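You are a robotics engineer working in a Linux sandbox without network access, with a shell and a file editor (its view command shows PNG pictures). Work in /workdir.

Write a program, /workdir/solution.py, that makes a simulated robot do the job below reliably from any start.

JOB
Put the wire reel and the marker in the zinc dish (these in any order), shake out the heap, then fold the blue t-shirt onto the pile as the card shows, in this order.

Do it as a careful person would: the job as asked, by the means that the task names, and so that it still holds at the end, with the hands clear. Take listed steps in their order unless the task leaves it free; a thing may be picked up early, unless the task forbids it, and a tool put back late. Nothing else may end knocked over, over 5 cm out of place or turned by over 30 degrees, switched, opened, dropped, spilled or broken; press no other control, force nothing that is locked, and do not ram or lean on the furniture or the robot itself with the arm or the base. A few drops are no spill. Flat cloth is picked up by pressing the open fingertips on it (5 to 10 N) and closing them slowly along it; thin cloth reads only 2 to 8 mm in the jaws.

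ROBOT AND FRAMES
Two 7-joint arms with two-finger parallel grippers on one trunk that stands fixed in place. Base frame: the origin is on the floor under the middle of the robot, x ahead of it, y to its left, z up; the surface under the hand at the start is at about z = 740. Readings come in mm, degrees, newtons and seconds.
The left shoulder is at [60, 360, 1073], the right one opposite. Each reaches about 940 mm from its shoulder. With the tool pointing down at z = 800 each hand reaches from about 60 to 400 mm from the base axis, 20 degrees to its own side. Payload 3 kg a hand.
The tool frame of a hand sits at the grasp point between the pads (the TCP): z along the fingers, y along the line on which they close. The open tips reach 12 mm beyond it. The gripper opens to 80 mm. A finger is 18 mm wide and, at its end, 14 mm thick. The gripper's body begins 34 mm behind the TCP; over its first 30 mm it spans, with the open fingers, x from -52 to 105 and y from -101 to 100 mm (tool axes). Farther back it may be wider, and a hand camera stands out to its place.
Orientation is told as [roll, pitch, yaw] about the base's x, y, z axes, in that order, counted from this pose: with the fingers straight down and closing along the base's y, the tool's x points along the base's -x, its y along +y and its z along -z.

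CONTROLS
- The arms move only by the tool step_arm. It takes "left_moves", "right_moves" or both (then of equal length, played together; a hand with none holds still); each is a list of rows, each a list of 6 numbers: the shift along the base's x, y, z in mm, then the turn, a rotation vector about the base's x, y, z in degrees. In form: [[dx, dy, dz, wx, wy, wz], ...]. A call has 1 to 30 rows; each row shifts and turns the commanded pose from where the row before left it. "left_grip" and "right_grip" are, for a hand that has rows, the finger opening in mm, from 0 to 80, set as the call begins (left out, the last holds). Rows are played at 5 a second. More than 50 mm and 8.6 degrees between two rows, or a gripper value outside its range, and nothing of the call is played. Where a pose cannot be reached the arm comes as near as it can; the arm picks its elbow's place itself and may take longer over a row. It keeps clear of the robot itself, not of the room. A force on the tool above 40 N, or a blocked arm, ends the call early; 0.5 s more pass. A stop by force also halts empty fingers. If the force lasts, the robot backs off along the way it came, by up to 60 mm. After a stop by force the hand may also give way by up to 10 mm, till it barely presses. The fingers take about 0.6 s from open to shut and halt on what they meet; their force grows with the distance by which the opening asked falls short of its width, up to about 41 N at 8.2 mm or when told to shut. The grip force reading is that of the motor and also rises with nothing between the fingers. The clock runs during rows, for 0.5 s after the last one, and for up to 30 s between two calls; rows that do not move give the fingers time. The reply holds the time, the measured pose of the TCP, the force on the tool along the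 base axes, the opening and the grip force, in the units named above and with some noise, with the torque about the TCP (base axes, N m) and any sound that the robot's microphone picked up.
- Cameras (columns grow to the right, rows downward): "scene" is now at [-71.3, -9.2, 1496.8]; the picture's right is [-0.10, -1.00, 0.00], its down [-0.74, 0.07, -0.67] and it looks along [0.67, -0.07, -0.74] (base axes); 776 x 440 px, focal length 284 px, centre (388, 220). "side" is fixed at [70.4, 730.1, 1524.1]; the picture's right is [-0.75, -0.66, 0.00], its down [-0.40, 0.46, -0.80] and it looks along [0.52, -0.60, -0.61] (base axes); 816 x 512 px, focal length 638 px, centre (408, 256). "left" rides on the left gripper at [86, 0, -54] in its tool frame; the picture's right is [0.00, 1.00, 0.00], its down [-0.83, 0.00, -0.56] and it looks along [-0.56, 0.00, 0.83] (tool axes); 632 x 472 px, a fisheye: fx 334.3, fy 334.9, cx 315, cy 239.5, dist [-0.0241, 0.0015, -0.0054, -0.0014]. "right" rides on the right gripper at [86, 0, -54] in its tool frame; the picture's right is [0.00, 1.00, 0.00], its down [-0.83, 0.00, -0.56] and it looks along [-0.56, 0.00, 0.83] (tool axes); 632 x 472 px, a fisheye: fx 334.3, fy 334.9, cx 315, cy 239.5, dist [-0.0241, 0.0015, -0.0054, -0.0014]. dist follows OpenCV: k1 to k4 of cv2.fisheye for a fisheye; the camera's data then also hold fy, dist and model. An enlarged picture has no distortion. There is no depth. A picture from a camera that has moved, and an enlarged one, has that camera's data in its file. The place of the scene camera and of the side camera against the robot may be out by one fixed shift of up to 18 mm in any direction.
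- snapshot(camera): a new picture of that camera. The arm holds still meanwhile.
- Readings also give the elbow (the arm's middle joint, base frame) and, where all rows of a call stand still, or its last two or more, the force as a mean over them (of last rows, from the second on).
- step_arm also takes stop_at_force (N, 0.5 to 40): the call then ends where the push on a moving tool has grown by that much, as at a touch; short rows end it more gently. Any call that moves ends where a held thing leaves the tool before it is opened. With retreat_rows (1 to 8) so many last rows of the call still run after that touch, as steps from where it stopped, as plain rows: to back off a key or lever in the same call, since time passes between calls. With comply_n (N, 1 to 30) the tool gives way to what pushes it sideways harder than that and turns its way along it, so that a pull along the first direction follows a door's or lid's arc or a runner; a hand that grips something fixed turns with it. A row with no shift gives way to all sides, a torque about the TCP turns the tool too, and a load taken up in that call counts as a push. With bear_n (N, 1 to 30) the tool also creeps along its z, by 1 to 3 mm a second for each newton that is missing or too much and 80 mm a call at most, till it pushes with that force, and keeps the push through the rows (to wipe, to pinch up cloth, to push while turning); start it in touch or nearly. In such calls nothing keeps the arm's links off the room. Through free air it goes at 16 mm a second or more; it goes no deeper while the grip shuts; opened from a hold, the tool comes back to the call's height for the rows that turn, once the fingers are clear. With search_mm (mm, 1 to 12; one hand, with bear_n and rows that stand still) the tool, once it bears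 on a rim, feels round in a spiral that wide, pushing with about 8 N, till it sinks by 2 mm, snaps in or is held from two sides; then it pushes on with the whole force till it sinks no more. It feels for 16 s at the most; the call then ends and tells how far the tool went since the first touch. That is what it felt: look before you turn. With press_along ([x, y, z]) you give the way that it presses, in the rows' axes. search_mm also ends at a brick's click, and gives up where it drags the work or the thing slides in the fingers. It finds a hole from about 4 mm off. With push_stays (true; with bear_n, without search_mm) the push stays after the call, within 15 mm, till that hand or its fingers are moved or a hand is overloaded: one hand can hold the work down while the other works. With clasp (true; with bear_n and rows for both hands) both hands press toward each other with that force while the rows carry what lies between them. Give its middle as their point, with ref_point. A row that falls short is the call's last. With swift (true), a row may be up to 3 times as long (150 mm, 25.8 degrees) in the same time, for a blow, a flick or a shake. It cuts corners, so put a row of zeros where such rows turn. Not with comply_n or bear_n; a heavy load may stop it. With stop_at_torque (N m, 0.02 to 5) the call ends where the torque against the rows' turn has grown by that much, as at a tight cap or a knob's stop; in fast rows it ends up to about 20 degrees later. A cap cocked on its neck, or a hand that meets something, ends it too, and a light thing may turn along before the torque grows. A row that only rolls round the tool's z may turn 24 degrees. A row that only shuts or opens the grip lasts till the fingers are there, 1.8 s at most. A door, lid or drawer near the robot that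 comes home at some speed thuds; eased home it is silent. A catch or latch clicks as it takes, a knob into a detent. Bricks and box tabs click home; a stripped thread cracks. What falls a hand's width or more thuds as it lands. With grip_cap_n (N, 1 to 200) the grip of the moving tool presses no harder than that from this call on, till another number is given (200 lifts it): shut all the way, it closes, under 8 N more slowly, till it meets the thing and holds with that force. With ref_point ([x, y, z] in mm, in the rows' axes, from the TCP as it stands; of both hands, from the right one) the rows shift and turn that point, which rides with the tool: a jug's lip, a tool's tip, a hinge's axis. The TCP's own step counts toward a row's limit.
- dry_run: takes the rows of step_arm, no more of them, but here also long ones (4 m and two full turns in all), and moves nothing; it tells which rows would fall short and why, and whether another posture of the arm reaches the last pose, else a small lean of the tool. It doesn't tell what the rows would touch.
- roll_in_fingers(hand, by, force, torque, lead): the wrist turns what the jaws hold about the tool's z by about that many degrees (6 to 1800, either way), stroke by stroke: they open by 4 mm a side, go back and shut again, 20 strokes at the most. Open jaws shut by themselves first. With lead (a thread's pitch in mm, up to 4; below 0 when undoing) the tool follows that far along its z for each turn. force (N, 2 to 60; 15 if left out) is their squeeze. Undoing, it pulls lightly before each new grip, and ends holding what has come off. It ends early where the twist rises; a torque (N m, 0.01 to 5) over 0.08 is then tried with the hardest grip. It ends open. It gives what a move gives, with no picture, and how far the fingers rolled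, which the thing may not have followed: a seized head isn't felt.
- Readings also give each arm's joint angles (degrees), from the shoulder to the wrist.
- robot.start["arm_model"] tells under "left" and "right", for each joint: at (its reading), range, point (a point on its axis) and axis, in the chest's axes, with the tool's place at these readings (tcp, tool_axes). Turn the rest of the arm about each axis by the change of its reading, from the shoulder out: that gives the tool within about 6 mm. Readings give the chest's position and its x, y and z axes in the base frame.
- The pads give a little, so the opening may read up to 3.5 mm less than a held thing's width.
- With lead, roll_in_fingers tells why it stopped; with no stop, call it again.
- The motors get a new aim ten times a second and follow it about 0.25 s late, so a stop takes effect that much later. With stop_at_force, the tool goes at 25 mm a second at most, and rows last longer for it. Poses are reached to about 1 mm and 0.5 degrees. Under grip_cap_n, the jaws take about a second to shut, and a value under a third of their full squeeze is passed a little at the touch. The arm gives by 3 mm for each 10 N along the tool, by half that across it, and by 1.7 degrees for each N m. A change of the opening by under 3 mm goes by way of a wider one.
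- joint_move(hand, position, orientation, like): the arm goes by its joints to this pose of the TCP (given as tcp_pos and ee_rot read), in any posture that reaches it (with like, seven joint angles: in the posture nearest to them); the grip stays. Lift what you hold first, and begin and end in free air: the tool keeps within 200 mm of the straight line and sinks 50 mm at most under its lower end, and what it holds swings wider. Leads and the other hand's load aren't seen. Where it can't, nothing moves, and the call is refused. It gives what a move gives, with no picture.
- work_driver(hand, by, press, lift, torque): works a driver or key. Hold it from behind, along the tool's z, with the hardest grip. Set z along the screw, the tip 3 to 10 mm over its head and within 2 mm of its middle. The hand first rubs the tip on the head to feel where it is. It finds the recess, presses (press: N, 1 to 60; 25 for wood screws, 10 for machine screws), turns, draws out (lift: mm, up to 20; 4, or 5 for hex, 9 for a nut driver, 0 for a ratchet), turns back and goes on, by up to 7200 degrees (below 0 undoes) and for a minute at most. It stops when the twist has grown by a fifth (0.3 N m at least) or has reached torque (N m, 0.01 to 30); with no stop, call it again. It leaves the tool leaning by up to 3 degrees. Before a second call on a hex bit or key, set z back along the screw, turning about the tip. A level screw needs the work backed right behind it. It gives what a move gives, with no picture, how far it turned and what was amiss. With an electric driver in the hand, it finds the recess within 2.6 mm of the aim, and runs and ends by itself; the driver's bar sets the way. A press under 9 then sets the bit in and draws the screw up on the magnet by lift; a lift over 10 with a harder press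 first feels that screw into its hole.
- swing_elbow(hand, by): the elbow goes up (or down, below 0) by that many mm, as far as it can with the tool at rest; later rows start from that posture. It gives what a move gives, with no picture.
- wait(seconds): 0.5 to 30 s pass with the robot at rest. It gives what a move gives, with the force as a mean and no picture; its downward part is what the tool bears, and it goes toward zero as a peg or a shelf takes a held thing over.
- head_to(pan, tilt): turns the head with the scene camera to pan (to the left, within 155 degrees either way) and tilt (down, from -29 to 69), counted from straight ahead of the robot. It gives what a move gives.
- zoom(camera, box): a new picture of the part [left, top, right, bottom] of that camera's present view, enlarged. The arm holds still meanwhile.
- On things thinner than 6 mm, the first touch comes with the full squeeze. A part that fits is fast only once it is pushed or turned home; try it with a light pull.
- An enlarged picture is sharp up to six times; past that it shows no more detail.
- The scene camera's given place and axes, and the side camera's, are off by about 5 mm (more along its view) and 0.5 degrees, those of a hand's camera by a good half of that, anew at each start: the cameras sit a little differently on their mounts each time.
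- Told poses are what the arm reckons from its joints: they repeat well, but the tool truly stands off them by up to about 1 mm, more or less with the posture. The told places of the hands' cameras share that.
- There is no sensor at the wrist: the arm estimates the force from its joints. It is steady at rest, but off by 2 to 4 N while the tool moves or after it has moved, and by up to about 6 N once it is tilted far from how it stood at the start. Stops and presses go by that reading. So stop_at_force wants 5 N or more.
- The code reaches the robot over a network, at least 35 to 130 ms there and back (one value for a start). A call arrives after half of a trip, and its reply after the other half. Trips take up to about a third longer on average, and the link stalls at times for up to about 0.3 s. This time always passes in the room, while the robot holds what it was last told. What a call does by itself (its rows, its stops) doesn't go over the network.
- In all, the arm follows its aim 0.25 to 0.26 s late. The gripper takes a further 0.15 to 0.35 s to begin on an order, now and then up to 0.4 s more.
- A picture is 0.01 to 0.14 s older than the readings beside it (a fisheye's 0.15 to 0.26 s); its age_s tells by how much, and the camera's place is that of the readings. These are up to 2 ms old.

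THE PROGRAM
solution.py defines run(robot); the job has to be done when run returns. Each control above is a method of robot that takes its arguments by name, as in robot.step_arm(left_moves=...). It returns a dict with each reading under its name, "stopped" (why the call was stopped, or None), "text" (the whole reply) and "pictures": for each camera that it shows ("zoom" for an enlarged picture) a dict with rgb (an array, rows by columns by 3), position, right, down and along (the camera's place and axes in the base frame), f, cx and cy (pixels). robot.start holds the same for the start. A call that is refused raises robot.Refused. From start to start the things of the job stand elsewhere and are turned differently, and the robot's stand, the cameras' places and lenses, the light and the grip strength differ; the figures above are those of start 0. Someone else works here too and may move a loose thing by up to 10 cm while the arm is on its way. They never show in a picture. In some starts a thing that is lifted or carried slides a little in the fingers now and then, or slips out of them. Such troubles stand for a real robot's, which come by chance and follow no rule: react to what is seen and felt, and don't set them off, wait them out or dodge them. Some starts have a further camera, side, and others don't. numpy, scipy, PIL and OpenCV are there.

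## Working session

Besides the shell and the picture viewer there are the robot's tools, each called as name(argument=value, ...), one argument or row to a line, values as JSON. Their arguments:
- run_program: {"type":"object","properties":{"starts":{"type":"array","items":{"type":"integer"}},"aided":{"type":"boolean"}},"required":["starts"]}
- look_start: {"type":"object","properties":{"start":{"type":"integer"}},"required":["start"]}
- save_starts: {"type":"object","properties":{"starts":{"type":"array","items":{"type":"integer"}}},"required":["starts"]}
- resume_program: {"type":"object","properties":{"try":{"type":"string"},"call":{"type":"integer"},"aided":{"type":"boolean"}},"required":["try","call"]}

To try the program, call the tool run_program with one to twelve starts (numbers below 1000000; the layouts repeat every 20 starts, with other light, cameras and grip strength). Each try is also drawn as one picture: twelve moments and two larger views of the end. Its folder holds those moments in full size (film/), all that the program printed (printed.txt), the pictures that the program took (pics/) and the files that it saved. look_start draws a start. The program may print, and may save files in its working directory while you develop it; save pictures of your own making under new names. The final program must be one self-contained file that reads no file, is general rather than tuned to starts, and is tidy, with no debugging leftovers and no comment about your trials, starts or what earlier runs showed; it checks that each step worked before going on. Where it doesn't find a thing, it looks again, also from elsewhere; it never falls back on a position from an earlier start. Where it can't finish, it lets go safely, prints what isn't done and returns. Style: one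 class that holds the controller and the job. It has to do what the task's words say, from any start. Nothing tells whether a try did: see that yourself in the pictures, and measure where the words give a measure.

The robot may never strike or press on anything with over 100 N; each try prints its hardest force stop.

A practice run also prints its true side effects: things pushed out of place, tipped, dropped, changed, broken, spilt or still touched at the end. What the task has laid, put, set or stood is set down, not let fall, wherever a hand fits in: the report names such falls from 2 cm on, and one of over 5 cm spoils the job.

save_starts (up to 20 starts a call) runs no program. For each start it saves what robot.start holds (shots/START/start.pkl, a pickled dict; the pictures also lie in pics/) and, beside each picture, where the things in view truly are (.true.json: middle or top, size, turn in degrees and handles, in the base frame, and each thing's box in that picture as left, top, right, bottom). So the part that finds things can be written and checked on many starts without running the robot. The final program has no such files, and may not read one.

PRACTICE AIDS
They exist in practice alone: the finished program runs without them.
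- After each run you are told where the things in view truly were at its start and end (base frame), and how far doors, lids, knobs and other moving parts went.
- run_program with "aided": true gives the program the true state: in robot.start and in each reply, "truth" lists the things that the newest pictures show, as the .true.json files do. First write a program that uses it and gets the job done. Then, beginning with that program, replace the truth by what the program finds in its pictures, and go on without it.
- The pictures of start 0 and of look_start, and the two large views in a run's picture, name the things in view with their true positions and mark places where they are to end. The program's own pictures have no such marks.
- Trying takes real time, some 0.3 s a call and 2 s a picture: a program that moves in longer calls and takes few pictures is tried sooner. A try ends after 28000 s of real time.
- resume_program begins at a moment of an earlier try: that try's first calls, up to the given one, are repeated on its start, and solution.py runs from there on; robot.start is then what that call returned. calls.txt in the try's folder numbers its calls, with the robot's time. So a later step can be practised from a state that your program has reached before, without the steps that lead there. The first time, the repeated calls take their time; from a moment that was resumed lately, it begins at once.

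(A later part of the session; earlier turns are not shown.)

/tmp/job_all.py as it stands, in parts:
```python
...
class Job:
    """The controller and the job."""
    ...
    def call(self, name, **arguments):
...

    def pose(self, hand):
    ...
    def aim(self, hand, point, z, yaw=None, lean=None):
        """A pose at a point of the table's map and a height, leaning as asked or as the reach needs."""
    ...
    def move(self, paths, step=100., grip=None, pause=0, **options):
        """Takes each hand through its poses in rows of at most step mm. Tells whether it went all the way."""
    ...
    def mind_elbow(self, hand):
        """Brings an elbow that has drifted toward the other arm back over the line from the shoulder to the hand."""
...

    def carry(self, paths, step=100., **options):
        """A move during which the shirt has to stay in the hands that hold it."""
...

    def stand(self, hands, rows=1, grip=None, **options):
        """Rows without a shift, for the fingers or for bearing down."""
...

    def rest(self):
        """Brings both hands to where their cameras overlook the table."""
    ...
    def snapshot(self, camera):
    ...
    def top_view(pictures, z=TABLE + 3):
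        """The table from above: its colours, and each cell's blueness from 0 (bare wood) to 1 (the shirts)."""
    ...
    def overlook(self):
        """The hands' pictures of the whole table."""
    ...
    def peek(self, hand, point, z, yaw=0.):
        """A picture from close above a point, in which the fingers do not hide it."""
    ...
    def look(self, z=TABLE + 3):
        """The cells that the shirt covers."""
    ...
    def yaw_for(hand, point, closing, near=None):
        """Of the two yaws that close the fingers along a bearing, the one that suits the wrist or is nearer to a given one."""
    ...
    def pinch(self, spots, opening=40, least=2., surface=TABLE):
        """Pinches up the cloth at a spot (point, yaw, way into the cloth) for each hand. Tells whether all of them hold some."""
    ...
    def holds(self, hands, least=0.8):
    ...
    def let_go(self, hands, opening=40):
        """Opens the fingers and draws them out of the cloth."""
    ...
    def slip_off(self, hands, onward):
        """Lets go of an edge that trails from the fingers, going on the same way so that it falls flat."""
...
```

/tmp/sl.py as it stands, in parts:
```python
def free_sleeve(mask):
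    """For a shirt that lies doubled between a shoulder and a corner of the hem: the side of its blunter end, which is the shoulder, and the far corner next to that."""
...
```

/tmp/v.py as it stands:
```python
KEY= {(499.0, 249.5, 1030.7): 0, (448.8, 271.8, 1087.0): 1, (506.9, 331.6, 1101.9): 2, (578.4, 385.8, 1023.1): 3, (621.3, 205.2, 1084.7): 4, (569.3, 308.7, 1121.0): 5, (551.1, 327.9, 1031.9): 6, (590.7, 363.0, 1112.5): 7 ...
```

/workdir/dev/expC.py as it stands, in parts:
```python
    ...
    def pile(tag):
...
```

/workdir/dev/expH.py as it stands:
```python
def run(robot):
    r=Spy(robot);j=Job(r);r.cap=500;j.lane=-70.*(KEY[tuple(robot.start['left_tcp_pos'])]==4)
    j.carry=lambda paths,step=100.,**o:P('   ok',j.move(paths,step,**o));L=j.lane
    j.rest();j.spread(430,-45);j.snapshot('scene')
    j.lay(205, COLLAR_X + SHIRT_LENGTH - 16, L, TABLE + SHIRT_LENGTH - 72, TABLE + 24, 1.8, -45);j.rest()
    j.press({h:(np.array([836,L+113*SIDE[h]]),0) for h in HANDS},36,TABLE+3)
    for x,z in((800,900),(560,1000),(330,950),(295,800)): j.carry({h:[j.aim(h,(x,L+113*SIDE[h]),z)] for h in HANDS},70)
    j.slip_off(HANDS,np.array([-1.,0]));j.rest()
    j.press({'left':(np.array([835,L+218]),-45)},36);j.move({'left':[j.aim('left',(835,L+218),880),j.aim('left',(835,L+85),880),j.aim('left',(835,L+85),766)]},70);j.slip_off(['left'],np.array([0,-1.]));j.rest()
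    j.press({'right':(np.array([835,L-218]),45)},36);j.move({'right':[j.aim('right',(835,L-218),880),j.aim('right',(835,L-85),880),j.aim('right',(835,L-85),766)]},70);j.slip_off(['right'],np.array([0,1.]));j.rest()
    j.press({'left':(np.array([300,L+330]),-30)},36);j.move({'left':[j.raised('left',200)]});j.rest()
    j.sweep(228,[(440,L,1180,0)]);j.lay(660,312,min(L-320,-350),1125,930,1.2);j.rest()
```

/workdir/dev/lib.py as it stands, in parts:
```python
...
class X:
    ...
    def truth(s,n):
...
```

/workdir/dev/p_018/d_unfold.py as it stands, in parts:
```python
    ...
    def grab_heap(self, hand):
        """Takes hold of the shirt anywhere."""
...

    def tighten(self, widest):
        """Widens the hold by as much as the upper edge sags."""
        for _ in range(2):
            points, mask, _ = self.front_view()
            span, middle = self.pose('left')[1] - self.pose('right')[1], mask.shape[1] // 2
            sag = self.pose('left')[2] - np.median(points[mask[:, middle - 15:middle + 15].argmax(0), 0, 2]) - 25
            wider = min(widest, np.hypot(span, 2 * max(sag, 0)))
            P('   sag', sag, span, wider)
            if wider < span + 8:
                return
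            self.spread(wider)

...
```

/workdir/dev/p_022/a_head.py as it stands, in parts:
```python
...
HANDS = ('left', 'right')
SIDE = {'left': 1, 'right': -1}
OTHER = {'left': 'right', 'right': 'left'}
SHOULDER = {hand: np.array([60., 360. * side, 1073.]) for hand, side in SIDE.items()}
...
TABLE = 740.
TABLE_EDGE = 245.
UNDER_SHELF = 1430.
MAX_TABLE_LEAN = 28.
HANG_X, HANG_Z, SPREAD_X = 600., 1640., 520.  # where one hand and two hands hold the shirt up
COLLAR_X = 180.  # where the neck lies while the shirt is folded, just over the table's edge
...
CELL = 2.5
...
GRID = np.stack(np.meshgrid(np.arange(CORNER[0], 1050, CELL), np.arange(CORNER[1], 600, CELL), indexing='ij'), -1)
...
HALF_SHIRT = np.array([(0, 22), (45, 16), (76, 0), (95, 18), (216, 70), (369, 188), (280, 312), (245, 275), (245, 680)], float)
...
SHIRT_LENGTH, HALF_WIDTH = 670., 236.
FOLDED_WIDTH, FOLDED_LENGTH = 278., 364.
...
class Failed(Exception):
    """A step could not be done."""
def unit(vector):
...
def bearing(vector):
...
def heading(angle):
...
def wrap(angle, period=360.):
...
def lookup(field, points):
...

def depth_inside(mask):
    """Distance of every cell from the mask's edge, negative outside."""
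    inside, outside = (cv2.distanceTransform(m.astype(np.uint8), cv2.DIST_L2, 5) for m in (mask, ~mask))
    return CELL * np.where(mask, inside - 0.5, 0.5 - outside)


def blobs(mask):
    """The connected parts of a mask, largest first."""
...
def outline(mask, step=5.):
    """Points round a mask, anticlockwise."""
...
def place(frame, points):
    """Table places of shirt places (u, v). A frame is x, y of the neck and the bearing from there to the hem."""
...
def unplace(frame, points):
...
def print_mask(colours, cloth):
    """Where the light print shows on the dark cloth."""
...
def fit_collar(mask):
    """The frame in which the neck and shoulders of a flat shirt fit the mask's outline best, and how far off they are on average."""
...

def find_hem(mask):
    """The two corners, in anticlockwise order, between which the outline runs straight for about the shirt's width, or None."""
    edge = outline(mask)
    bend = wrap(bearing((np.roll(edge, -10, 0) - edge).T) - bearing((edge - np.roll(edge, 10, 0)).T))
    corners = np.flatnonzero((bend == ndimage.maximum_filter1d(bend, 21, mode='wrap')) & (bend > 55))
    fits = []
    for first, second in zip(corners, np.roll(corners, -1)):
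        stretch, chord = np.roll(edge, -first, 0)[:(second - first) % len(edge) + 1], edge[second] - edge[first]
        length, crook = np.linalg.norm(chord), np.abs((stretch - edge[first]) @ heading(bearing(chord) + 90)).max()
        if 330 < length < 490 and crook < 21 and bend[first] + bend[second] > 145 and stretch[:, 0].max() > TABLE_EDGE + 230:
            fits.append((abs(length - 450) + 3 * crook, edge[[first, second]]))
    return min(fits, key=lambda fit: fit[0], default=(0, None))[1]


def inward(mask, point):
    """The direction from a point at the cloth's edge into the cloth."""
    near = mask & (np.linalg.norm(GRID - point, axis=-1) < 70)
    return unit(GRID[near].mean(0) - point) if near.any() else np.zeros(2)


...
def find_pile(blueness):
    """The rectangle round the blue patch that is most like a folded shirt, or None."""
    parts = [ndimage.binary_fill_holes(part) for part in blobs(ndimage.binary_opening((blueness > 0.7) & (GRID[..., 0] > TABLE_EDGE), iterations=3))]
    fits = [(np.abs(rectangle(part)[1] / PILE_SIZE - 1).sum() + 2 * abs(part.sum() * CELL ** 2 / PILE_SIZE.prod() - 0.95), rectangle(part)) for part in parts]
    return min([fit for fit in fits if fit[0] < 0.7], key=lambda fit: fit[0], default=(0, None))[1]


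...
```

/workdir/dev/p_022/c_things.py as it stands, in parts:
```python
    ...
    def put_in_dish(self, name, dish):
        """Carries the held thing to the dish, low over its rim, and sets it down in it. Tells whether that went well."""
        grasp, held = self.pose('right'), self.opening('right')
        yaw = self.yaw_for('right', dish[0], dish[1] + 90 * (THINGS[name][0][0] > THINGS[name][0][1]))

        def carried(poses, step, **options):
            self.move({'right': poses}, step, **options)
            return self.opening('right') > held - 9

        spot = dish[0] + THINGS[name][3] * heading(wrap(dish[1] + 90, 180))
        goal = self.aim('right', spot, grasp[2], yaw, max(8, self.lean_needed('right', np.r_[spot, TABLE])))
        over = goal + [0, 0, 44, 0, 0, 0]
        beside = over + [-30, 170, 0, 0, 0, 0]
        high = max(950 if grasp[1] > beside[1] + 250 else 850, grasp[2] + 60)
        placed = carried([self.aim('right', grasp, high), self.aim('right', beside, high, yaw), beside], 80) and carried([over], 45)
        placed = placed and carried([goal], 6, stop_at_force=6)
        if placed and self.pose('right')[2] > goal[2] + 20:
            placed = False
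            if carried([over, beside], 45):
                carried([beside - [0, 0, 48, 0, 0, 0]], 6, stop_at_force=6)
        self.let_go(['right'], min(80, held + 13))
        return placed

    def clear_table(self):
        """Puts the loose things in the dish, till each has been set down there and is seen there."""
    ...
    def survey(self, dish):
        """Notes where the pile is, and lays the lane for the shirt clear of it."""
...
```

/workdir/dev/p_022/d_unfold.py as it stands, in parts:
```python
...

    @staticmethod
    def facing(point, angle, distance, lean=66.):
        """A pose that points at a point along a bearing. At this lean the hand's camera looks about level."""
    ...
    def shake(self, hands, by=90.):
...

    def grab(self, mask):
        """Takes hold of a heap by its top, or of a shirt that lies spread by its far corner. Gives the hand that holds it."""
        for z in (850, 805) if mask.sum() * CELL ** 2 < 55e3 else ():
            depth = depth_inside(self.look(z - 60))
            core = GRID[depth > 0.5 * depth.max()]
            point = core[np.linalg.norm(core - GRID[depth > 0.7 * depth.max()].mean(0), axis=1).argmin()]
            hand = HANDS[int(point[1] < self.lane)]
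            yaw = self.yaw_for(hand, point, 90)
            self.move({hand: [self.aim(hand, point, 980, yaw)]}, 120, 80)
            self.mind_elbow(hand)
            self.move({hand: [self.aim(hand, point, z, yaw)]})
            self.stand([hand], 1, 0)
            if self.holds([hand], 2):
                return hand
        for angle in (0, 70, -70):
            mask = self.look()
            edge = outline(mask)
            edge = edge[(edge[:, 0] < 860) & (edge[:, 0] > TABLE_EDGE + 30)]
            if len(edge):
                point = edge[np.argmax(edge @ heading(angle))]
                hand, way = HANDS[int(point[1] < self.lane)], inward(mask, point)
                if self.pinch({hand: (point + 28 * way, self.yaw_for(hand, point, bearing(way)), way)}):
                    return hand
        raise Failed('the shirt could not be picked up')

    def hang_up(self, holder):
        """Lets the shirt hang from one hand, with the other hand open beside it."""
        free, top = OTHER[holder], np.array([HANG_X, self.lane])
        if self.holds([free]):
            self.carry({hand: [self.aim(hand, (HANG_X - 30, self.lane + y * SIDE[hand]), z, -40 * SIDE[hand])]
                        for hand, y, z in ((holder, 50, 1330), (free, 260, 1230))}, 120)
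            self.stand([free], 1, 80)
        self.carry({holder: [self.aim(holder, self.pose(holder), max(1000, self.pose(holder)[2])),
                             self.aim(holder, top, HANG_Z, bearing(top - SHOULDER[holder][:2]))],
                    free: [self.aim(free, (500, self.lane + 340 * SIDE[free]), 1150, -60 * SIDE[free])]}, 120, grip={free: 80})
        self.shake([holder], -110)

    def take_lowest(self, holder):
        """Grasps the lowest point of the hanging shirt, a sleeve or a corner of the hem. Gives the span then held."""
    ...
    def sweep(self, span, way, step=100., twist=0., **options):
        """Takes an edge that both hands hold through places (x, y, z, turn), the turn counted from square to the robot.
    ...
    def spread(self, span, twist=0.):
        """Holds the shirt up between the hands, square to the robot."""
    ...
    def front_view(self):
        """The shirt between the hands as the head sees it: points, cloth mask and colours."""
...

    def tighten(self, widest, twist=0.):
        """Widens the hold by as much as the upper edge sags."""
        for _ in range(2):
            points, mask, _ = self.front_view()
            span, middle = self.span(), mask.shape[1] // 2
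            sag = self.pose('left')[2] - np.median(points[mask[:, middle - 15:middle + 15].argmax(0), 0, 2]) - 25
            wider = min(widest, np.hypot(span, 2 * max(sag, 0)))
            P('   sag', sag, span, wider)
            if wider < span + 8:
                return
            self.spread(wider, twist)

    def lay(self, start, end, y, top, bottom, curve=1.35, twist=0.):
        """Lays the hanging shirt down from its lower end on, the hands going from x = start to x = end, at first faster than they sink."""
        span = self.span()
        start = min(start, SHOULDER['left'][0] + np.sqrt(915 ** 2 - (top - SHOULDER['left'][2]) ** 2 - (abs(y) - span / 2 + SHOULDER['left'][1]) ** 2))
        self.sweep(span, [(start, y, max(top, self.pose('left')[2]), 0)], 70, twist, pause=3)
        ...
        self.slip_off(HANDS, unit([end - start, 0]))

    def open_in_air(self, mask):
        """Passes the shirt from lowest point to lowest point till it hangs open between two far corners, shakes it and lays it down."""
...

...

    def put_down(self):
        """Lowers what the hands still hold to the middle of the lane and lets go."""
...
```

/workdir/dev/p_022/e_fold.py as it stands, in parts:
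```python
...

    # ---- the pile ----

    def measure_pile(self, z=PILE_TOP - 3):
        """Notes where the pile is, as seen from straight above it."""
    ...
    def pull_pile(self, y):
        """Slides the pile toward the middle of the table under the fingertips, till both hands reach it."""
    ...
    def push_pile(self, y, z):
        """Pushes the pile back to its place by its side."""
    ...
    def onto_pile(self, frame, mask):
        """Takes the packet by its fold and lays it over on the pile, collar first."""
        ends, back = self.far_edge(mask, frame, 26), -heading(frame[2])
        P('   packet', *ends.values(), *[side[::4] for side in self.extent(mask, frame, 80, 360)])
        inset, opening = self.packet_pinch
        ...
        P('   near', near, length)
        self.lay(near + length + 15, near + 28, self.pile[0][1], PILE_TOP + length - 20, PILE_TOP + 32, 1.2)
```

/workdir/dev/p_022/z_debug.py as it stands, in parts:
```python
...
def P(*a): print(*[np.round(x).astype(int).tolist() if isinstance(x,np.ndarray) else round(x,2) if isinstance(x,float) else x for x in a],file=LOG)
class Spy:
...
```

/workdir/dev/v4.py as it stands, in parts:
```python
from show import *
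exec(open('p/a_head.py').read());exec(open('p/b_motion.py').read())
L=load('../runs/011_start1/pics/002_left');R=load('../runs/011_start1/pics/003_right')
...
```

View /workdir/dev/out/a.png

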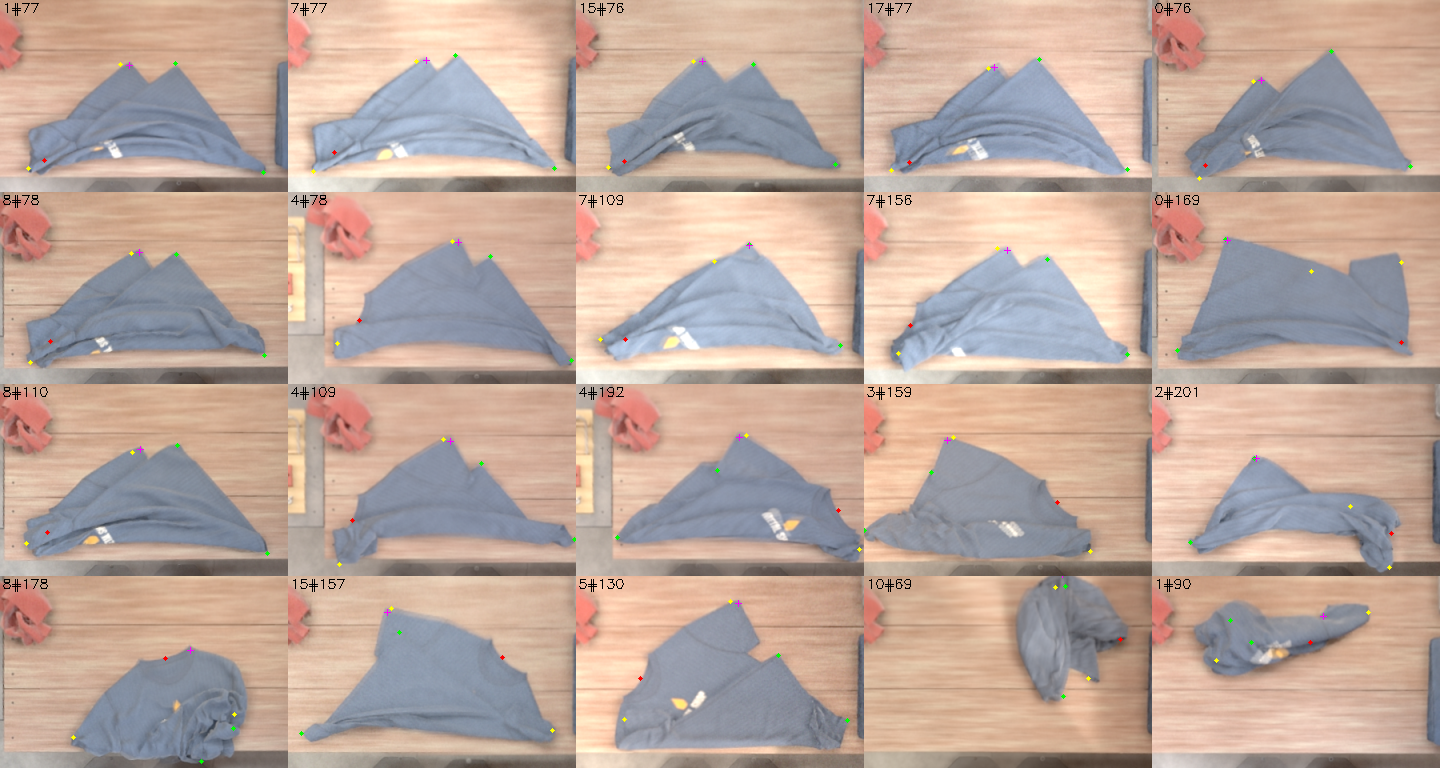

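```bash
cd /workdir/dev; python3 - <<'E'
import re
def cut(s,a,b):
    i=s.index(a);j=s.index(b,i);return s[:i],s[j:]
# ---- head
s=open('p/a_head.py').read()
x,y=cut(s,'def find_hem(mask):','def inward(')
s=x+'''def free_sleeve(mask):
    """For a shirt that lies doubled between a shoulder and the hem: the hand at its blunter end, and the far corner next to that."""
    edge = outline(mask)
    ends = edge[[edge[:, 1].argmax(), edge[:, 1].argmin()]]
    hand = HANDS[np.argmax([(np.linalg.norm(GRID[mask] - end, axis=1) < 130).sum() for end in ends])]
    bend = wrap(bearing((np.roll(edge, -8, 0) - edge).T) - bearing((edge - np.roll(edge, 8, 0)).T))
    depth = (edge[:, 0] - edge[:, 0].min()) * (edge[:, 0] < FARTHEST)
    corners = edge[(bend == ndimage.maximum_filter1d(bend, 15, mode='wrap')) & (bend > 50) & (depth > 0.65 * depth.max())]
    return hand, max(corners, key=lambda corner: corner[1] * SIDE[hand], default=edge[depth.argmax()])


def extent(mask, frame, first, last):
    """How far the cloth reaches to the left and to the right (u), for each 10 mm between two v."""
    spots = np.stack(np.meshgrid(np.arange(-300, 301, 2.), np.arange(first, last, 10.)), -1)
    covered = np.where(lookup(mask.astype(float), place(frame, spots)) > 0.5, spots[..., 0], 0)
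    return np.array([covered.max(1), covered.min(1)])


def far_edge(mask, frame, across):
    """How far the cloth reaches toward the hem (v) at some u."""
    spots = unplace(frame, GRID[mask])
    return np.array([spots[np.abs(spots[:, 0] - u) < 12, 1].max(initial=0) for u in across])


def outermost(mask, frame, hand, slant, first, last):
    """The place (u, v) between two v where the outline reaches farthest out on a hand's side, counting v in by slant."""
    spots = unplace(frame, outline(mask))
    return spots[np.argmax(spots @ [SIDE[hand], slant] - 1e3 * ((spots[:, 1] < first) | (spots[:, 1] > last)))]


'''+y
s=s.replace("TABLE_EDGE = 245.\n","TABLE_EDGE, FARTHEST = 245., 865.  # between these x cloth can be pinched up\n")
open('p/a_head.py','w').write(s)
# ---- things
s=open('p/c_things.py').read()
x,y=cut(s,"        placed = placed and carried([goal]","        self.let_go(['right'], min(80, held")
s=x+'''        placed = placed and carried([goal], 6, stop_at_force=6) and self.pose('right')[2] < goal[2] + 20
        if not placed and self.opening('right') > 8:
            self.move({'right': [self.aim('right', self.pose('right'), over[2]), beside]}, 45)
            self.move({'right': [beside - [0, 0, 48, 0, 0, 0]]}, 6, stop_at_force=6)
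'''+y
open('p/c_things.py','w').write(s)
# ---- unfold
s=open('p/d_unfold.py').read()
x,y=cut(s,'    def grab(self, mask):','    def hang_up(')
s=x+'''    def grab_heap(self):
        """Takes hold of a heap by its top. Gives the hand that holds it, or None."""
        for z in (850, 805):
            depth = depth_inside(self.look(z - 60))
            core = GRID[depth > 0.5 * depth.max()]
            point = core[np.linalg.norm(core - GRID[depth > 0.7 * depth.max()].mean(0), axis=1).argmin()]
            hand = HANDS[int(point[1] < self.lane)]
            yaw = self.yaw_for(hand, point, 90)
            self.move({hand: [self.aim(hand, point, 980, yaw)]}, 120, 80)
            self.mind_elbow(hand)
            self.move({hand: [self.aim(hand, point, z, yaw)]})
            self.stand([hand], 1, 0)
            if self.holds([hand], 2):
                return hand
        return None

    def grab_sleeve(self, mask, collar, face_up):
        """Pinches up a sleeve of a shirt that lies spread, with the hand from which its print will hang toward the robot."""
        edge = outline(mask)
        hand, point = free_sleeve(mask)
        if collar is not None:
            tip = max(place(collar, HALF_SHIRT[5] * [[1, 1], [-1, 1]]), key=lambda tip: tip[0])
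            hand, point = HANDS[int(collar[1] < tip[1])], edge[np.linalg.norm(edge - tip, axis=1).argmin()]
        if area(mask) > 240e3:
            hand, point = 'left', edge[np.argmax(edge @ [-0.1, 1] - 1e3 * (edge[:, 0] < TABLE_EDGE + 40))]
        elif face_up:
            hand = OTHER[hand]
        if np.linalg.norm(point - SHOULDER[hand][:2]) > 850:
            hand = HANDS[int(point[1] < 0)]
        way = inward(mask, point)
        P('   grab', hand, point)
        if not self.pinch({hand: (point + 24 * way, self.yaw_for(hand, point, bearing(way)), way)}):
            raise Failed('the shirt could not be picked up')
        return hand

'''+y
x,y=cut(s,'    def open_in_air(','    def put_down(')
s=x+'''    def open_in_air(self, holder, by_sleeve):
        """Passes the shirt on by its lowest point till it hangs open between two far corners, shakes it and lays it down."""
        for tries in range(6):
            self.hang_up(holder)
            span, stay = self.take_lowest(holder), by_sleeve and tries < 1
            if span > 580:
                self.spread(span - 10)
                self.tighten(span + 30)
                self.shake(HANDS)
                hanging = self.front_view()[1].sum() * 9
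                P('   diagonal', span, hanging)
                if hanging > (140e3 if stay else 100e3):
                    return self.lay(860, 300, self.lane, TABLE + 505, TABLE + 60)
            if span < 580 or not stay:
                holder = OTHER[holder]
        raise Failed('the shirt does not hang open')

    def lay_by_shoulders(self, collar):
        """Takes a shirt whose collar lies face up by the shoulders, shakes it and lays it face down, hem first, toward the robot."""
        hold_u, twist, untwist = self.holding
        hold_v = np.interp(hold_u, *HALF_SHIRT[2:6].T) + 17
        slope = np.interp(hold_u, [200, 240], [20, 34])
        spots = sorted(((place(collar, (side * hold_u, hold_v)), collar[2] - slope * side) for side in (1, -1)), key=lambda spot: -spot[0][1])
        turn = wrap(bearing(spots[0][0] - spots[1][0]) - 90)
        if not self.pinch({hand: (point, self.yaw_for(hand, point, closing, 0.8 * turn - 70 * SIDE[hand]), heading(closing))
                           for hand, (point, closing) in zip(HANDS, spots)}):
            raise Failed('the shoulders could not be pinched up')
        middle, span = (self.pose('left') + self.pose('right'))[:2] / 2, self.span()
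        self.sweep(span - 15, [(*middle, 880, turn), (*(middle + [SPREAD_X, self.lane]) / 2, 1150, turn / 2)])
        self.spread(span - 6, twist)
        self.shake(HANDS)
        self.snapshot('scene')
        self.lay(940, COLLAR_X + 12 + hold_v, self.lane, TABLE + SHIRT_LENGTH - hold_v + 30, TABLE + 22, untwist)

    def flat_frame(self, mask):
        """The shirt's frame if it lies flat, with its collar open toward the robot, where it can be folded; else None."""
        frame, across = np.array([COLLAR_X, self.lane, 0]), np.arange(-120, 121, 30)
        for _ in range(2):
            sides = extent(mask, frame, 350, 580)
            slope, middle = np.polyfit(np.arange(350, 580, 10), sides.mean(0), 1)
            skew, end = np.polyfit(across, far_edge(mask, frame, across), 1)
            turn = np.degrees(np.arctan((slope - skew) / 2))
            frame = np.r_[place(frame, (middle + 460 * slope, end + 2)), frame[2] + turn]
            frame[:2] = place(frame, (-(SHIRT_LENGTH - 460) * -np.tan(np.radians(turn)), -SHIRT_LENGTH))
        collar = lookup(mask.astype(float), [(TABLE_EDGE + 12, frame[1] + u) for u in range(-100, 101, 20)]).mean()
        widths, crook = sides[0] - sides[1], np.ptp(far_edge(mask, frame, across))
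        P('   flat', frame, np.percentile(widths, [10, 50, 90]), collar, np.degrees(slope), np.degrees(skew), crook)
        if collar > 0.9 and np.median(widths) > 2 * HALF_WIDTH - 36 and crook < 24 and abs(frame[2]) < 6 \\
                and -50 < frame[0] - COLLAR_X < 30 and abs(frame[1] - self.lane) < 50:
            return frame
        return None

    def shake_out(self):
        """Gets the shirt to lie flat and face down, collar toward the robot. Gives its frame."""
        self.call('head_to', pan=0, tilt=25)
        for _ in range(16):
            try:
                mask = self.look()
                face_up = print_mask(self.colours, mask).sum() > 70
                P('   fits', round(area(mask)), print_mask(self.colours, mask).sum())
                frame = self.flat_frame(mask) if area(mask) > 240e3 and not face_up else None
                if frame is not None:
                    return frame
                collar, miss = fit_collar(mask)
                P('   collar', collar, miss)
                if miss > 3.8 or area(mask) < 110e3:
                    collar = None
                if collar is not None and face_up and abs(wrap(collar[2] - 180)) < 75:
                    self.lay_by_shoulders(collar)
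                else:
                    holder = self.grab_heap() if area(mask) < 55e3 else None
                    self.open_in_air(holder or self.grab_sleeve(mask, collar, face_up), area(mask) > 110e3)
            except Failed as trouble:
                print(trouble)
                P('FAILED', trouble)
                self.put_down()
        raise Failed('the shirt does not lie flat')

'''+y
s=s.replace('def lay(self, start, end, y, top, bottom, curve=1.35, twist=0.):','def lay(self, start, end, y, top, bottom, twist=0., curve=1.35):')
s=s.replace("    def tighten(self, widest, twist=0.):","    def tighten(self, widest):").replace("self.spread(wider, twist)","self.spread(wider)")
s=s.replace("""            frame = np.r_[place(frame, (middle + 460 * slope, end + 2)), frame[2] + turn]
            frame[:2] = place(frame, (-(SHIRT_LENGTH - 460) * -np.tan(np.radians(turn)), -SHIRT_LENGTH))
""","""            frame = np.r_[place(frame, (middle + 460 * slope, end + 210 - SHIRT_LENGTH - 210 + 460 + 2 - 0)) - 460 * heading(frame[2] + turn), frame[2] + turn]
""").replace("end + 210 - SHIRT_LENGTH - 210 + 460 + 2 - 0","end + 462 - SHIRT_LENGTH")
open('p/d_unfold.py','w').write(s)
s=open('p/a_head.py').read()
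s=s.replace('def depth_inside(mask):','def area(mask):\n    return mask.sum() * CELL ** 2\n\n\ndef depth_inside(mask):')
s=s.replace("part.sum() * CELL ** 2 / PILE","area(part) / PILE")
open('p/a_head.py','w').write(s)
# ---- fold
s=open('p/e_fold.py').read()
x,y=cut(s,"    @staticmethod\n    def outermost","    # ---- the pile ----")
s=x+'''    def seen_sides(self, frame, first, last):
        """How far the cloth reaches to the left and to the right (u) between two v, as the head sees it; NaN where an arm hides it."""
        blueness = self.top_view([self.snapshot('scene')], TABLE + 5)[1]
        spots, sides = np.stack(np.meshgrid(np.arange(70, 290, 2.), np.arange(first, last, 10.)), -1), []
        for side in SIDE.values():
            inner, outer = (lookup(blueness, place(frame, (spots + [by, 0]) * [side, 1])) for by in (-8, 8))
            edges = [spots[0, row, 0].mean() for row in (inner > 0.7) & (outer < 0.3) if row.any()]
            P('      edges', side, np.array([spots[0, row, 0].mean() if row.any() else 0 for row in (inner > 0.7) & (outer < 0.3)])[::2])
            sides.append(side * np.median(edges) if len(edges) > 3 else np.nan)
        return np.array(sides)

    def turn_over(self, moves, closing, opening, surface=TABLE, height=26):
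        """Pinches the shirt for each hand (point, way into the cloth, goal) and carries it over in an arc, to a height over the table."""
        if not self.pinch({hand: (point, self.yaw_for(hand, point, closing), way) for hand, (point, way, _) in moves.items()}, opening, 1.5, surface):
            raise Failed('the shirt could not be pinched up for a fold')
        arcs = {}
        for hand, (point, _, goal) in moves.items():
            start, onward = self.pose(hand)[:2], unit(goal - point)
            goal = goal - (start - point) @ onward * onward
            rise = 0.36 * np.linalg.norm(goal - start)
            arcs[hand] = [self.aim(hand, start + (goal - start) * (1 - np.cos(t)) / 2, TABLE + max(height, 26 + rise * np.sin(t) ** 0.8))
                          for t in np.linspace(0, 3.1415, 9)[1:]]
        self.carry(arcs, 70)

    def fold_sleeve(self, frame, hand, scale):
        """Folds a sleeve in, and draws it on till the head sees the fold where it should be."""
        mask, side = self.look(), SIDE[hand]
        closing, inset, opening, lower = self.sleeving
        point = place(frame, outermost(mask, frame, hand, self.slant, 110, 330))
        way, onward = inward(mask, point), heading(frame[2] - 90 * side)
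        u, v = unplace(frame, point + inset * way)
        P('   sleeve', hand, u, v)
        goal = place(frame, (side * (FOLDED_WIDTH + 44) - u, max(v, (v + lower) / 2)))
        self.turn_over({hand: (point + inset * way, way, goal)}, frame[2] + closing, opening, height=50)
        for tries in range(3):
            excess = side * np.polyval(scale, self.seen_sides(frame, 90, 270)[HANDS.index(hand)]) - FOLDED_WIDTH / 2 + 2
            by = min(1.9 * np.nan_to_num(excess, nan=12 * (tries == 0)), side * unplace(frame, self.pose(hand)[:2])[0] + 85)
            P('   excess', excess, by, unplace(frame, self.pose(hand)[:2]))
            if by < 7:
                break
            self.carry({hand: [self.aim(hand, self.pose(hand)[:2] + by * onward, TABLE + 50)]}, 25, pause=1)
        self.carry({hand: [self.aim(hand, self.pose(hand)[:2] + 5 * onward, TABLE + 30)]})
        self.slip_off([hand], onward)

    def fold_edge(self, frame, hand, mask, spot, flat_spot):
        """Folds in the bit of the edge that lies at a place (u, v), and lay at another while the shirt was flat."""
        point, side = place(frame, spot), SIDE[hand]
        way = inward(mask, point)
        u, v = unplace(frame, place(frame, flat_spot) + 13 * way)
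        P('   corner', hand, spot, flat_spot)
        goal = place(frame, (side * (FOLDED_WIDTH + self.slack) - u, v))
        self.turn_over({hand: (point + 13 * way, way, goal)}, bearing(way) if self.corner_closing else 90, 32)
        self.slip_off([hand], heading(frame[2] - 90 * side))

    def fold_sides(self, frame):
        """Folds in the sleeves, the corners of the hem, and what then still sticks out."""
        flat = self.look()
        self.call('head_to', pan=0, tilt=55)
        sides = np.median(extent(flat, frame, 340, 480), axis=1)
        seen = self.seen_sides(frame, 340, 480)
        scale = np.polyfit(np.where(np.abs(seen - sides) < 45, seen, sides), sides, 1)
        P('   scale', sides, seen)
        for hand in HANDS:
            self.fold_sleeve(frame, hand, scale)
        for hand in HANDS:
            mask = self.look()
            corner = outermost(mask, frame, hand, 0.5, 450, 720)
            if abs(corner[0]) > FOLDED_WIDTH / 2 + 8:
                self.fold_edge(frame, hand, mask, corner, outermost(flat, frame, hand, 0.5, 450, 720))
        for hand in HANDS * 2:
            mask = self.look(TABLE + 5)
            spot = outermost(mask, frame, hand, 0, 95, 720)
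            if abs(spot[0]) > FOLDED_WIDTH / 2 + 32:
                self.fold_edge(frame, hand, mask, spot, spot)

    @staticmethod
    def far_corners(mask, frame, inset):
        """For each hand, the place (u, v) on the far edge of the folded shirt that is inset from the corner on its side."""
        end = far_edge(mask, frame, [0])[0]
        sides = np.median(extent(mask, frame, end - 90, end - 30), axis=1)
        across = sides.mean() + max(113, np.ptp(sides) / 2 - inset) * np.array([1, -1])
        return dict(zip(HANDS, np.c_[across, far_edge(mask, frame, across - [10, -10])]))

    def fold_hem(self, frame):
        """Folds the hem up to the shoulders."""
        mask, back = self.look(TABLE + 5), -heading(frame[2])
        P('   strip', *extent(mask, frame, 80, 680)[:, ::4])
        ends = self.far_corners(mask, frame, 24)
        P('   hem', *ends.values())
        self.turn_over({hand: (place(frame, (u, v - 16)), back, place(frame, (u, 2 * FOLDED_LENGTH + self.hem_slack - (v - 16))))
                        for hand, (u, v) in ends.items()}, frame[2] + 90, 34, TABLE + 3, 38)
        self.snapshot('scene')
        self.slip_off(HANDS, back)

'''+y
s=s.replace("ends, back = self.far_edge(mask, frame, 26)","ends, back = self.far_corners(mask, frame, 26)")
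s=s.replace("*[side[::4] for side in self.extent(mask, frame, 80, 360)])","*extent(mask, frame, 80, 360)[:, ::3])")
s=s.replace("PILE_TOP + 32, 1.2)","PILE_TOP + 32, curve=1.2)")
open('p/e_fold.py','w').write(s)
E
cat > expG.py <<'E'
def setup(j,k):
    j.above=(28,22)[k%2]
    j.holding=[(215,25,10),(230,25,10),(215,25,10),(245,25,10),(230,25,10),(215,25,10)][k%6]
    # closing, inset, opening, goal v
    j.sleeving,j.slant=[((90,10,32,230),-.1),((90,22,36,230),.15),((0,30,36,200),0),((90,10,32,170),.15)][(k+k//4)%4]
    j.corner_closing=k%2
    j.slack=(8,20)[k//3%2];j.hem_slack=(40,25)[k//6%2]
    j.packet_pinch=[(10,50),(28,40)][k//2%2]
    P('VAR',j.above,j.holding,j.sleeving,j.slant,j.corner_closing,j.slack,j.hem_slack,j.packet_pinch)
def run(robot):
    r=Spy(robot);j=Job(r);st=KEY[tuple(robot.start['left_tcp_pos'])];r.cap=5600
    setup(j,ORDER.index(st) if st in ORDER else st)
    try:
        j.survey(j.clear_table())
        while 1:
            r.cap=5600;F=j.shake_out();P('FLAT',F);r.cap=7800
            try:
                j.fold_sides(F);j.fold_hem(F)
                m=j.look(TABLE+10);j.peek('left',np.array([400.,j.lane]),1150);j.rest()
                y=j.measure_pile()[1];j.pull_pile(min(j.lane-320,-350))
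                j.onto_pile(F,m);break
            except Failed as e: P('FAILED',e);j.put_down()
        j.overlook();j.peek('right',j.pile[0],1200)
        j.move({'right':[j.aim('right',j.pile[0]+[-20,330],900,-90,(0,-40))]});j.snapshot('right');j.rest()
        j.push_pile(y,795);j.rest()
    except Failed as e: P('FAILED',e)
    except TimeoutError: P('TIMEOUT')
ORDER=[18,7,5,17,0,8,2,3,15,10,1,4]
E
./t.sh <<'E'
class J(Job):
    def __init__(s): s.lane=0.
for n,st,k in [(22,18,100),(22,2,116),(22,3,107),(22,5,105),(22,10,122),(22,0,108),(18,15,109),(18,15,172),(18,8,193),(18,18,108),(18,2,135),(18,10,90)]:
    r=Run(n,st);c,b=r.top(k);off={0:-100,8:-100,18:-100,4:-200}.get(st,0)
    m=ndimage.binary_fill_holes(blobs(ndimage.binary_opening((b>.7)&(GRID[...,0]>245)&(GRID[...,1]>-412+off),iterations=2))[0])
    print(n,st,k,r.truth[k][[0,1,4],:2].astype(int).tolist(),end='');f=J().flat_frame(m);print('      ->',f)
E
```

```text
22 18 100 [[849, 228], [855, -252], [236, -8]]   flat [184, -16, 1] [462, 466, 468] 1.0 -0.0 0.1 4.5
      -> [184.09254053 -15.53013896   0.65651127]
22 2 116 [[825, 285], [853, -167], [239, 3]]   flat [170, 24, 4] [450, 456, 464] 1.0 1.3 -0.5 4.9
      -> [169.80860661  24.33146112   3.51305639]
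22 3 107 [[820, 271], [840, -208], [239, 9]]   flat [169, 1, 3] [429, 446, 454] 1.0 0.9 -0.4 6.5
      -> [169.1075653    0.8358351    2.88295695]
22 5 105 [[867, 197], [819, -200], [247, -2]]   flat [196, -15, -2] [448, 450, 458] 1.0 -0.5 0.1 4.4
      -> [195.51985857 -15.27713901  -1.82134318]
22 10 122 [[849, 239], [816, -221], [234, -8]]   flat [190, -11, 3] [426, 438, 450] 1.0 2.0 0.8 7.6
      -> [190.18350555 -10.94424805   2.89355765]
22 0 108 [[833, 159], [882, -215], [230, -103]]   flat [178, -48, 4] [406, 414, 418] 1.0 -1.3 -1.6 5.6
      -> None
18 15 109 [[897, 233], [870, -209], [279, 8]]   flat [204, -6, 0] [448, 452, 456] 0.4 1.0 0.7 3.6
      -> None
18 15 172 [[886, 217], [820, -247], [408, 48]]   flat [181, 62, -7] [444, 456, 466] 0.0 1.2 1.6 7.5
      -> None
18 8 193 [[908, 236], [896, -230], [271, -6]]   flat [242, 11, -1] [448, 452, 454] 0.4 -0.4 0.4 6.6
      -> None
18 18 108 [[834, 257], [848, -190], [233, 2]]   flat [186, 21, -1] [454, 456, 460] 1.0 0.6 0.1 6.1
      -> [186.09039047  21.02925466  -0.71343942]
18 2 135 [[875, 204], [857, -185], [264, -16]]   flat [203, 6, -1] [420, 422, 424] 0.7 -0.8 -1.0 4.9
      -> None
18 10 90 [[891, 222], [893, -251], [421, -7]]   flat [227, -12, 0] [464, 466, 468] 0.0 -0.6 -0.3 4.1
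      -> None
```

```bash
cd /workdir/dev; python3 - <<'E'
s=open('p/d_unfold.py').read()
s=s.replace("[(TABLE_EDGE + 12, frame[1] + u) for u","[(max(TABLE_EDGE + 12, frame[0] + 70), frame[1] + u) for u").replace("-50 < frame[0] - COLLAR_X < 30","-50 < frame[0] - COLLAR_X < 35")
open('p/d_unfold.py','w').write(s)
E
cd sim; export OMP_NUM_THREADS=1; (FLAT="(560,0,20,1)" timeout 550 python3 u3.py 1 0 2 > /tmp/o1 2>&1 &  FLAT="(560,0,200,0)" timeout 550 python3 u3.py 2 1 3 > /tmp/o2 2>&1; wait); cut -c1-200 /tmp/o1 /tmp/o2
```

```text
VAR 28 (215, 25, 10) (90, 10, 32, 230) -0.1 0 8 40 (10, 50)
   fits 319925 693
   collar [879, 114, 200] 0.6455061
   fits 288569 0
   flat [193, 2, 0] [476, 476, 478] 1.0 -0.4 -0.9 2.4
0 [1.93403408e+02 2.06992119e+00 1.56023060e-01] 26
      edges 1 [235, 236, 235, 235, 235, 235, 235]
      edges -1 [245, 245, 245, 245, 245, 245, 247]
   scale [240, -236] [235, -245]
   sleeve left 229.6 280.8
      edges 1 [151, 150, 149, 150, 155, 153, 149, 142, 133]
      edges -1 [235, 245, 244, 243, 245, 249, 250, 250, 247]
   excess 18.2 34.6 [92, 281]
      edges 1 [141, 141, 139, 135, 141, 147, 139, 121, 117]
      edges -1 [234, 245, 244, 245, 246, 249, 250, 250, 247]
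   excess 7.8 14.8 [58, 281]
      edges 1 [133, 131, 128, 123, 125, 133, 128, 114, 109]
      edges -1 [235, 245, 245, 247, 245, 249, 249, 250, 247]
   excess -3.6 -6.8 [43, 281]
   sleeve right -237.9 115.2
      edges 1 [135, 137, 139, 138, 143, 153, 141, 135, 129]
      edges -1 [128, 131, 141, 163, 189, 201, 0, 0, 0]
   excess 8.0 15.1 [-84, 173]
      edges 1 [135, 139, 139, 139, 143, 152, 141, 135, 131]
      edges -1 [113, 119, 129, 135, 166, 174, 0, 0, 0]
   excess -11.6 -22.0 [-69, 173]
   corner left [226, 606] [239, 654]
   corner right [-240, 655] [-242, 655]
   corner right [-230, 278] [-230, 278]
   corner right [-175, 314] [-175, 314]
   strip [138, 136, 138, 146, 132, 130, 128, 128, 124, 124, 124, 124, 124, 124, 122] [-120, -132, -142, -156, -162, -176, -178, -178, -176, -172, -162, -158, -152, -148, -142]
   hem [101, 664] [-125, 664]
   packet [114, 354] [-150, 354] [138, 138, 146, 150, 152, 146, 140, 140, 138, 136] [-152, -152, -156, -160, -162, -162, -168, -176, -178, -174]
   near 295.5 354.1
{'far': 20, 'near': 12, 'left': 32, 'right': 35, 'top': 26, 'printup': 1.0, 'neck': [191.0, 21.0], 'indish': [True, True]} 137.1647999999962
22 s
VAR 28 (215, 25, 10) (0, 30, 36, 200) 0 0 8 40 (28, 40)
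   fits 327300 706
   collar [873, 114, 199] 0.8073468
   fits 294144 0
   flat [174, -11, 0] [478, 480, 482] 0.9 -0.6 -0.5 4.2
   collar [686, -268, 97] 11.108212
   grab left [314, 280]
   lowest 888.4 [561, -59, 894] 6.0
   sag 35.0 711.2 714.6
   diagonal 721.2 194886
   fits 208506 270
   collar [556, 287, 228] 1.1989149
   fits 302681 0
   flat [176, -7, 1] [480, 482, 484] 1.0 0.1 -0.1 2.6
2 [175.90304132  -6.98549551   1.12515441] 80
      edges 1 [237, 235, 235, 235, 235, 235, 233]
      edges -1 [245, 245, 245, 245, 246, 247, 245]
   scale [240, -240] [235, -245]
   sleeve left 280.0 245.4
      edges 1 [125, 123, 121, 121, 121, 119, 121, 121, 123]
      edges -1 [246, 270, 279, 277, 275, 275, 274, 273, 273]
   excess -11.0 -20.9 [42, 245]
   sleeve right -246.5 141.2
      edges 1 [131, 131, 131, 131, 133, 133, 133, 135, 133]
      edges -1 [132, 133, 0, 0, 0, 0, 0, 148, 153]
   excess 6.0 11.4 [-76, 171]
      edges 1 [131, 131, 131, 131, 133, 133, 133, 133, 132]
      edges -1 [127, 128, 131, 134, 136, 134, 137, 141, 143]
   excess -7.5 -14.2 [-64, 171]
   corner right [-190, 663] [-239, 663]
   strip [134, 134, 134, 136, 136, 136, 136, 138, 136, 136, 136, 134, 134, 134, 132] [-124, -128, -128, -134, -138, -138, -144, -148, -150, -150, -150, -148, -152, -150, -152]
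   hem [109, 666] [-127, 672]
   packet [114, 354] [-129, 349] [134, 142, 152, 152, 148, 148, 142, 140, 136, 134] [-154, -160, -162, -162, -162, -160, -158, -154, -152, -124]
   near 290.4 351.7
{'far': -35, 'near': 29, 'left': 21, 'right': 28, 'top': 23, 'printup': 1.0, 'neck': [127.0, 7.0], 'indish': [True, True]} 153.92640000000677
27 s
VAR 22 (230, 25, 10) (90, 22, 36, 230) 0.1 1 8 40 (10, 50)
the shirt is not in sight
FAILED the shirt is not in sight
the shirt is not in sight
FAILED the shirt is not in sight
the shirt is not in sight
FAILED the shirt is not in sight
the shirt is not in sight
FAILED the shirt is not in sight
the shirt is not in sight
FAILED the shirt is not in sight
the shirt is not in sight
FAILED the shirt is not in sight
the shirt is not in sight
FAILED the shirt is not in sight
the shirt is not in sight
FAILED the shirt is not in sight
the shirt is not in sight
FAILED the shirt is not in sight
the shirt is not in sight
FAILED the shirt is not in sight
the shirt is not in sight
FAILED the shirt is not in sight
the shirt is not in sight
FAILED the shirt is not in sight
the shirt is not in sight
FAILED the shirt is not in sight
the shirt is not in sight
FAILED the shirt is not in sight
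the shirt is not in sight
FAILED the shirt is not in sight
the shirt is not in sight
FAILED the shirt is not in sight
1 FAILED the shirt does not lie flat 3
Traceback (most recent call last):
  File "/workdir/dev/sim/u3.py", line 18, in <module>
    ims+=(row[-12:]+[row[0]*0]*12)[:6 if len(row)<7 else 12];print(round(time.time()-t0),'s')
                     ~~~^^^
IndexError: list index out of range
```

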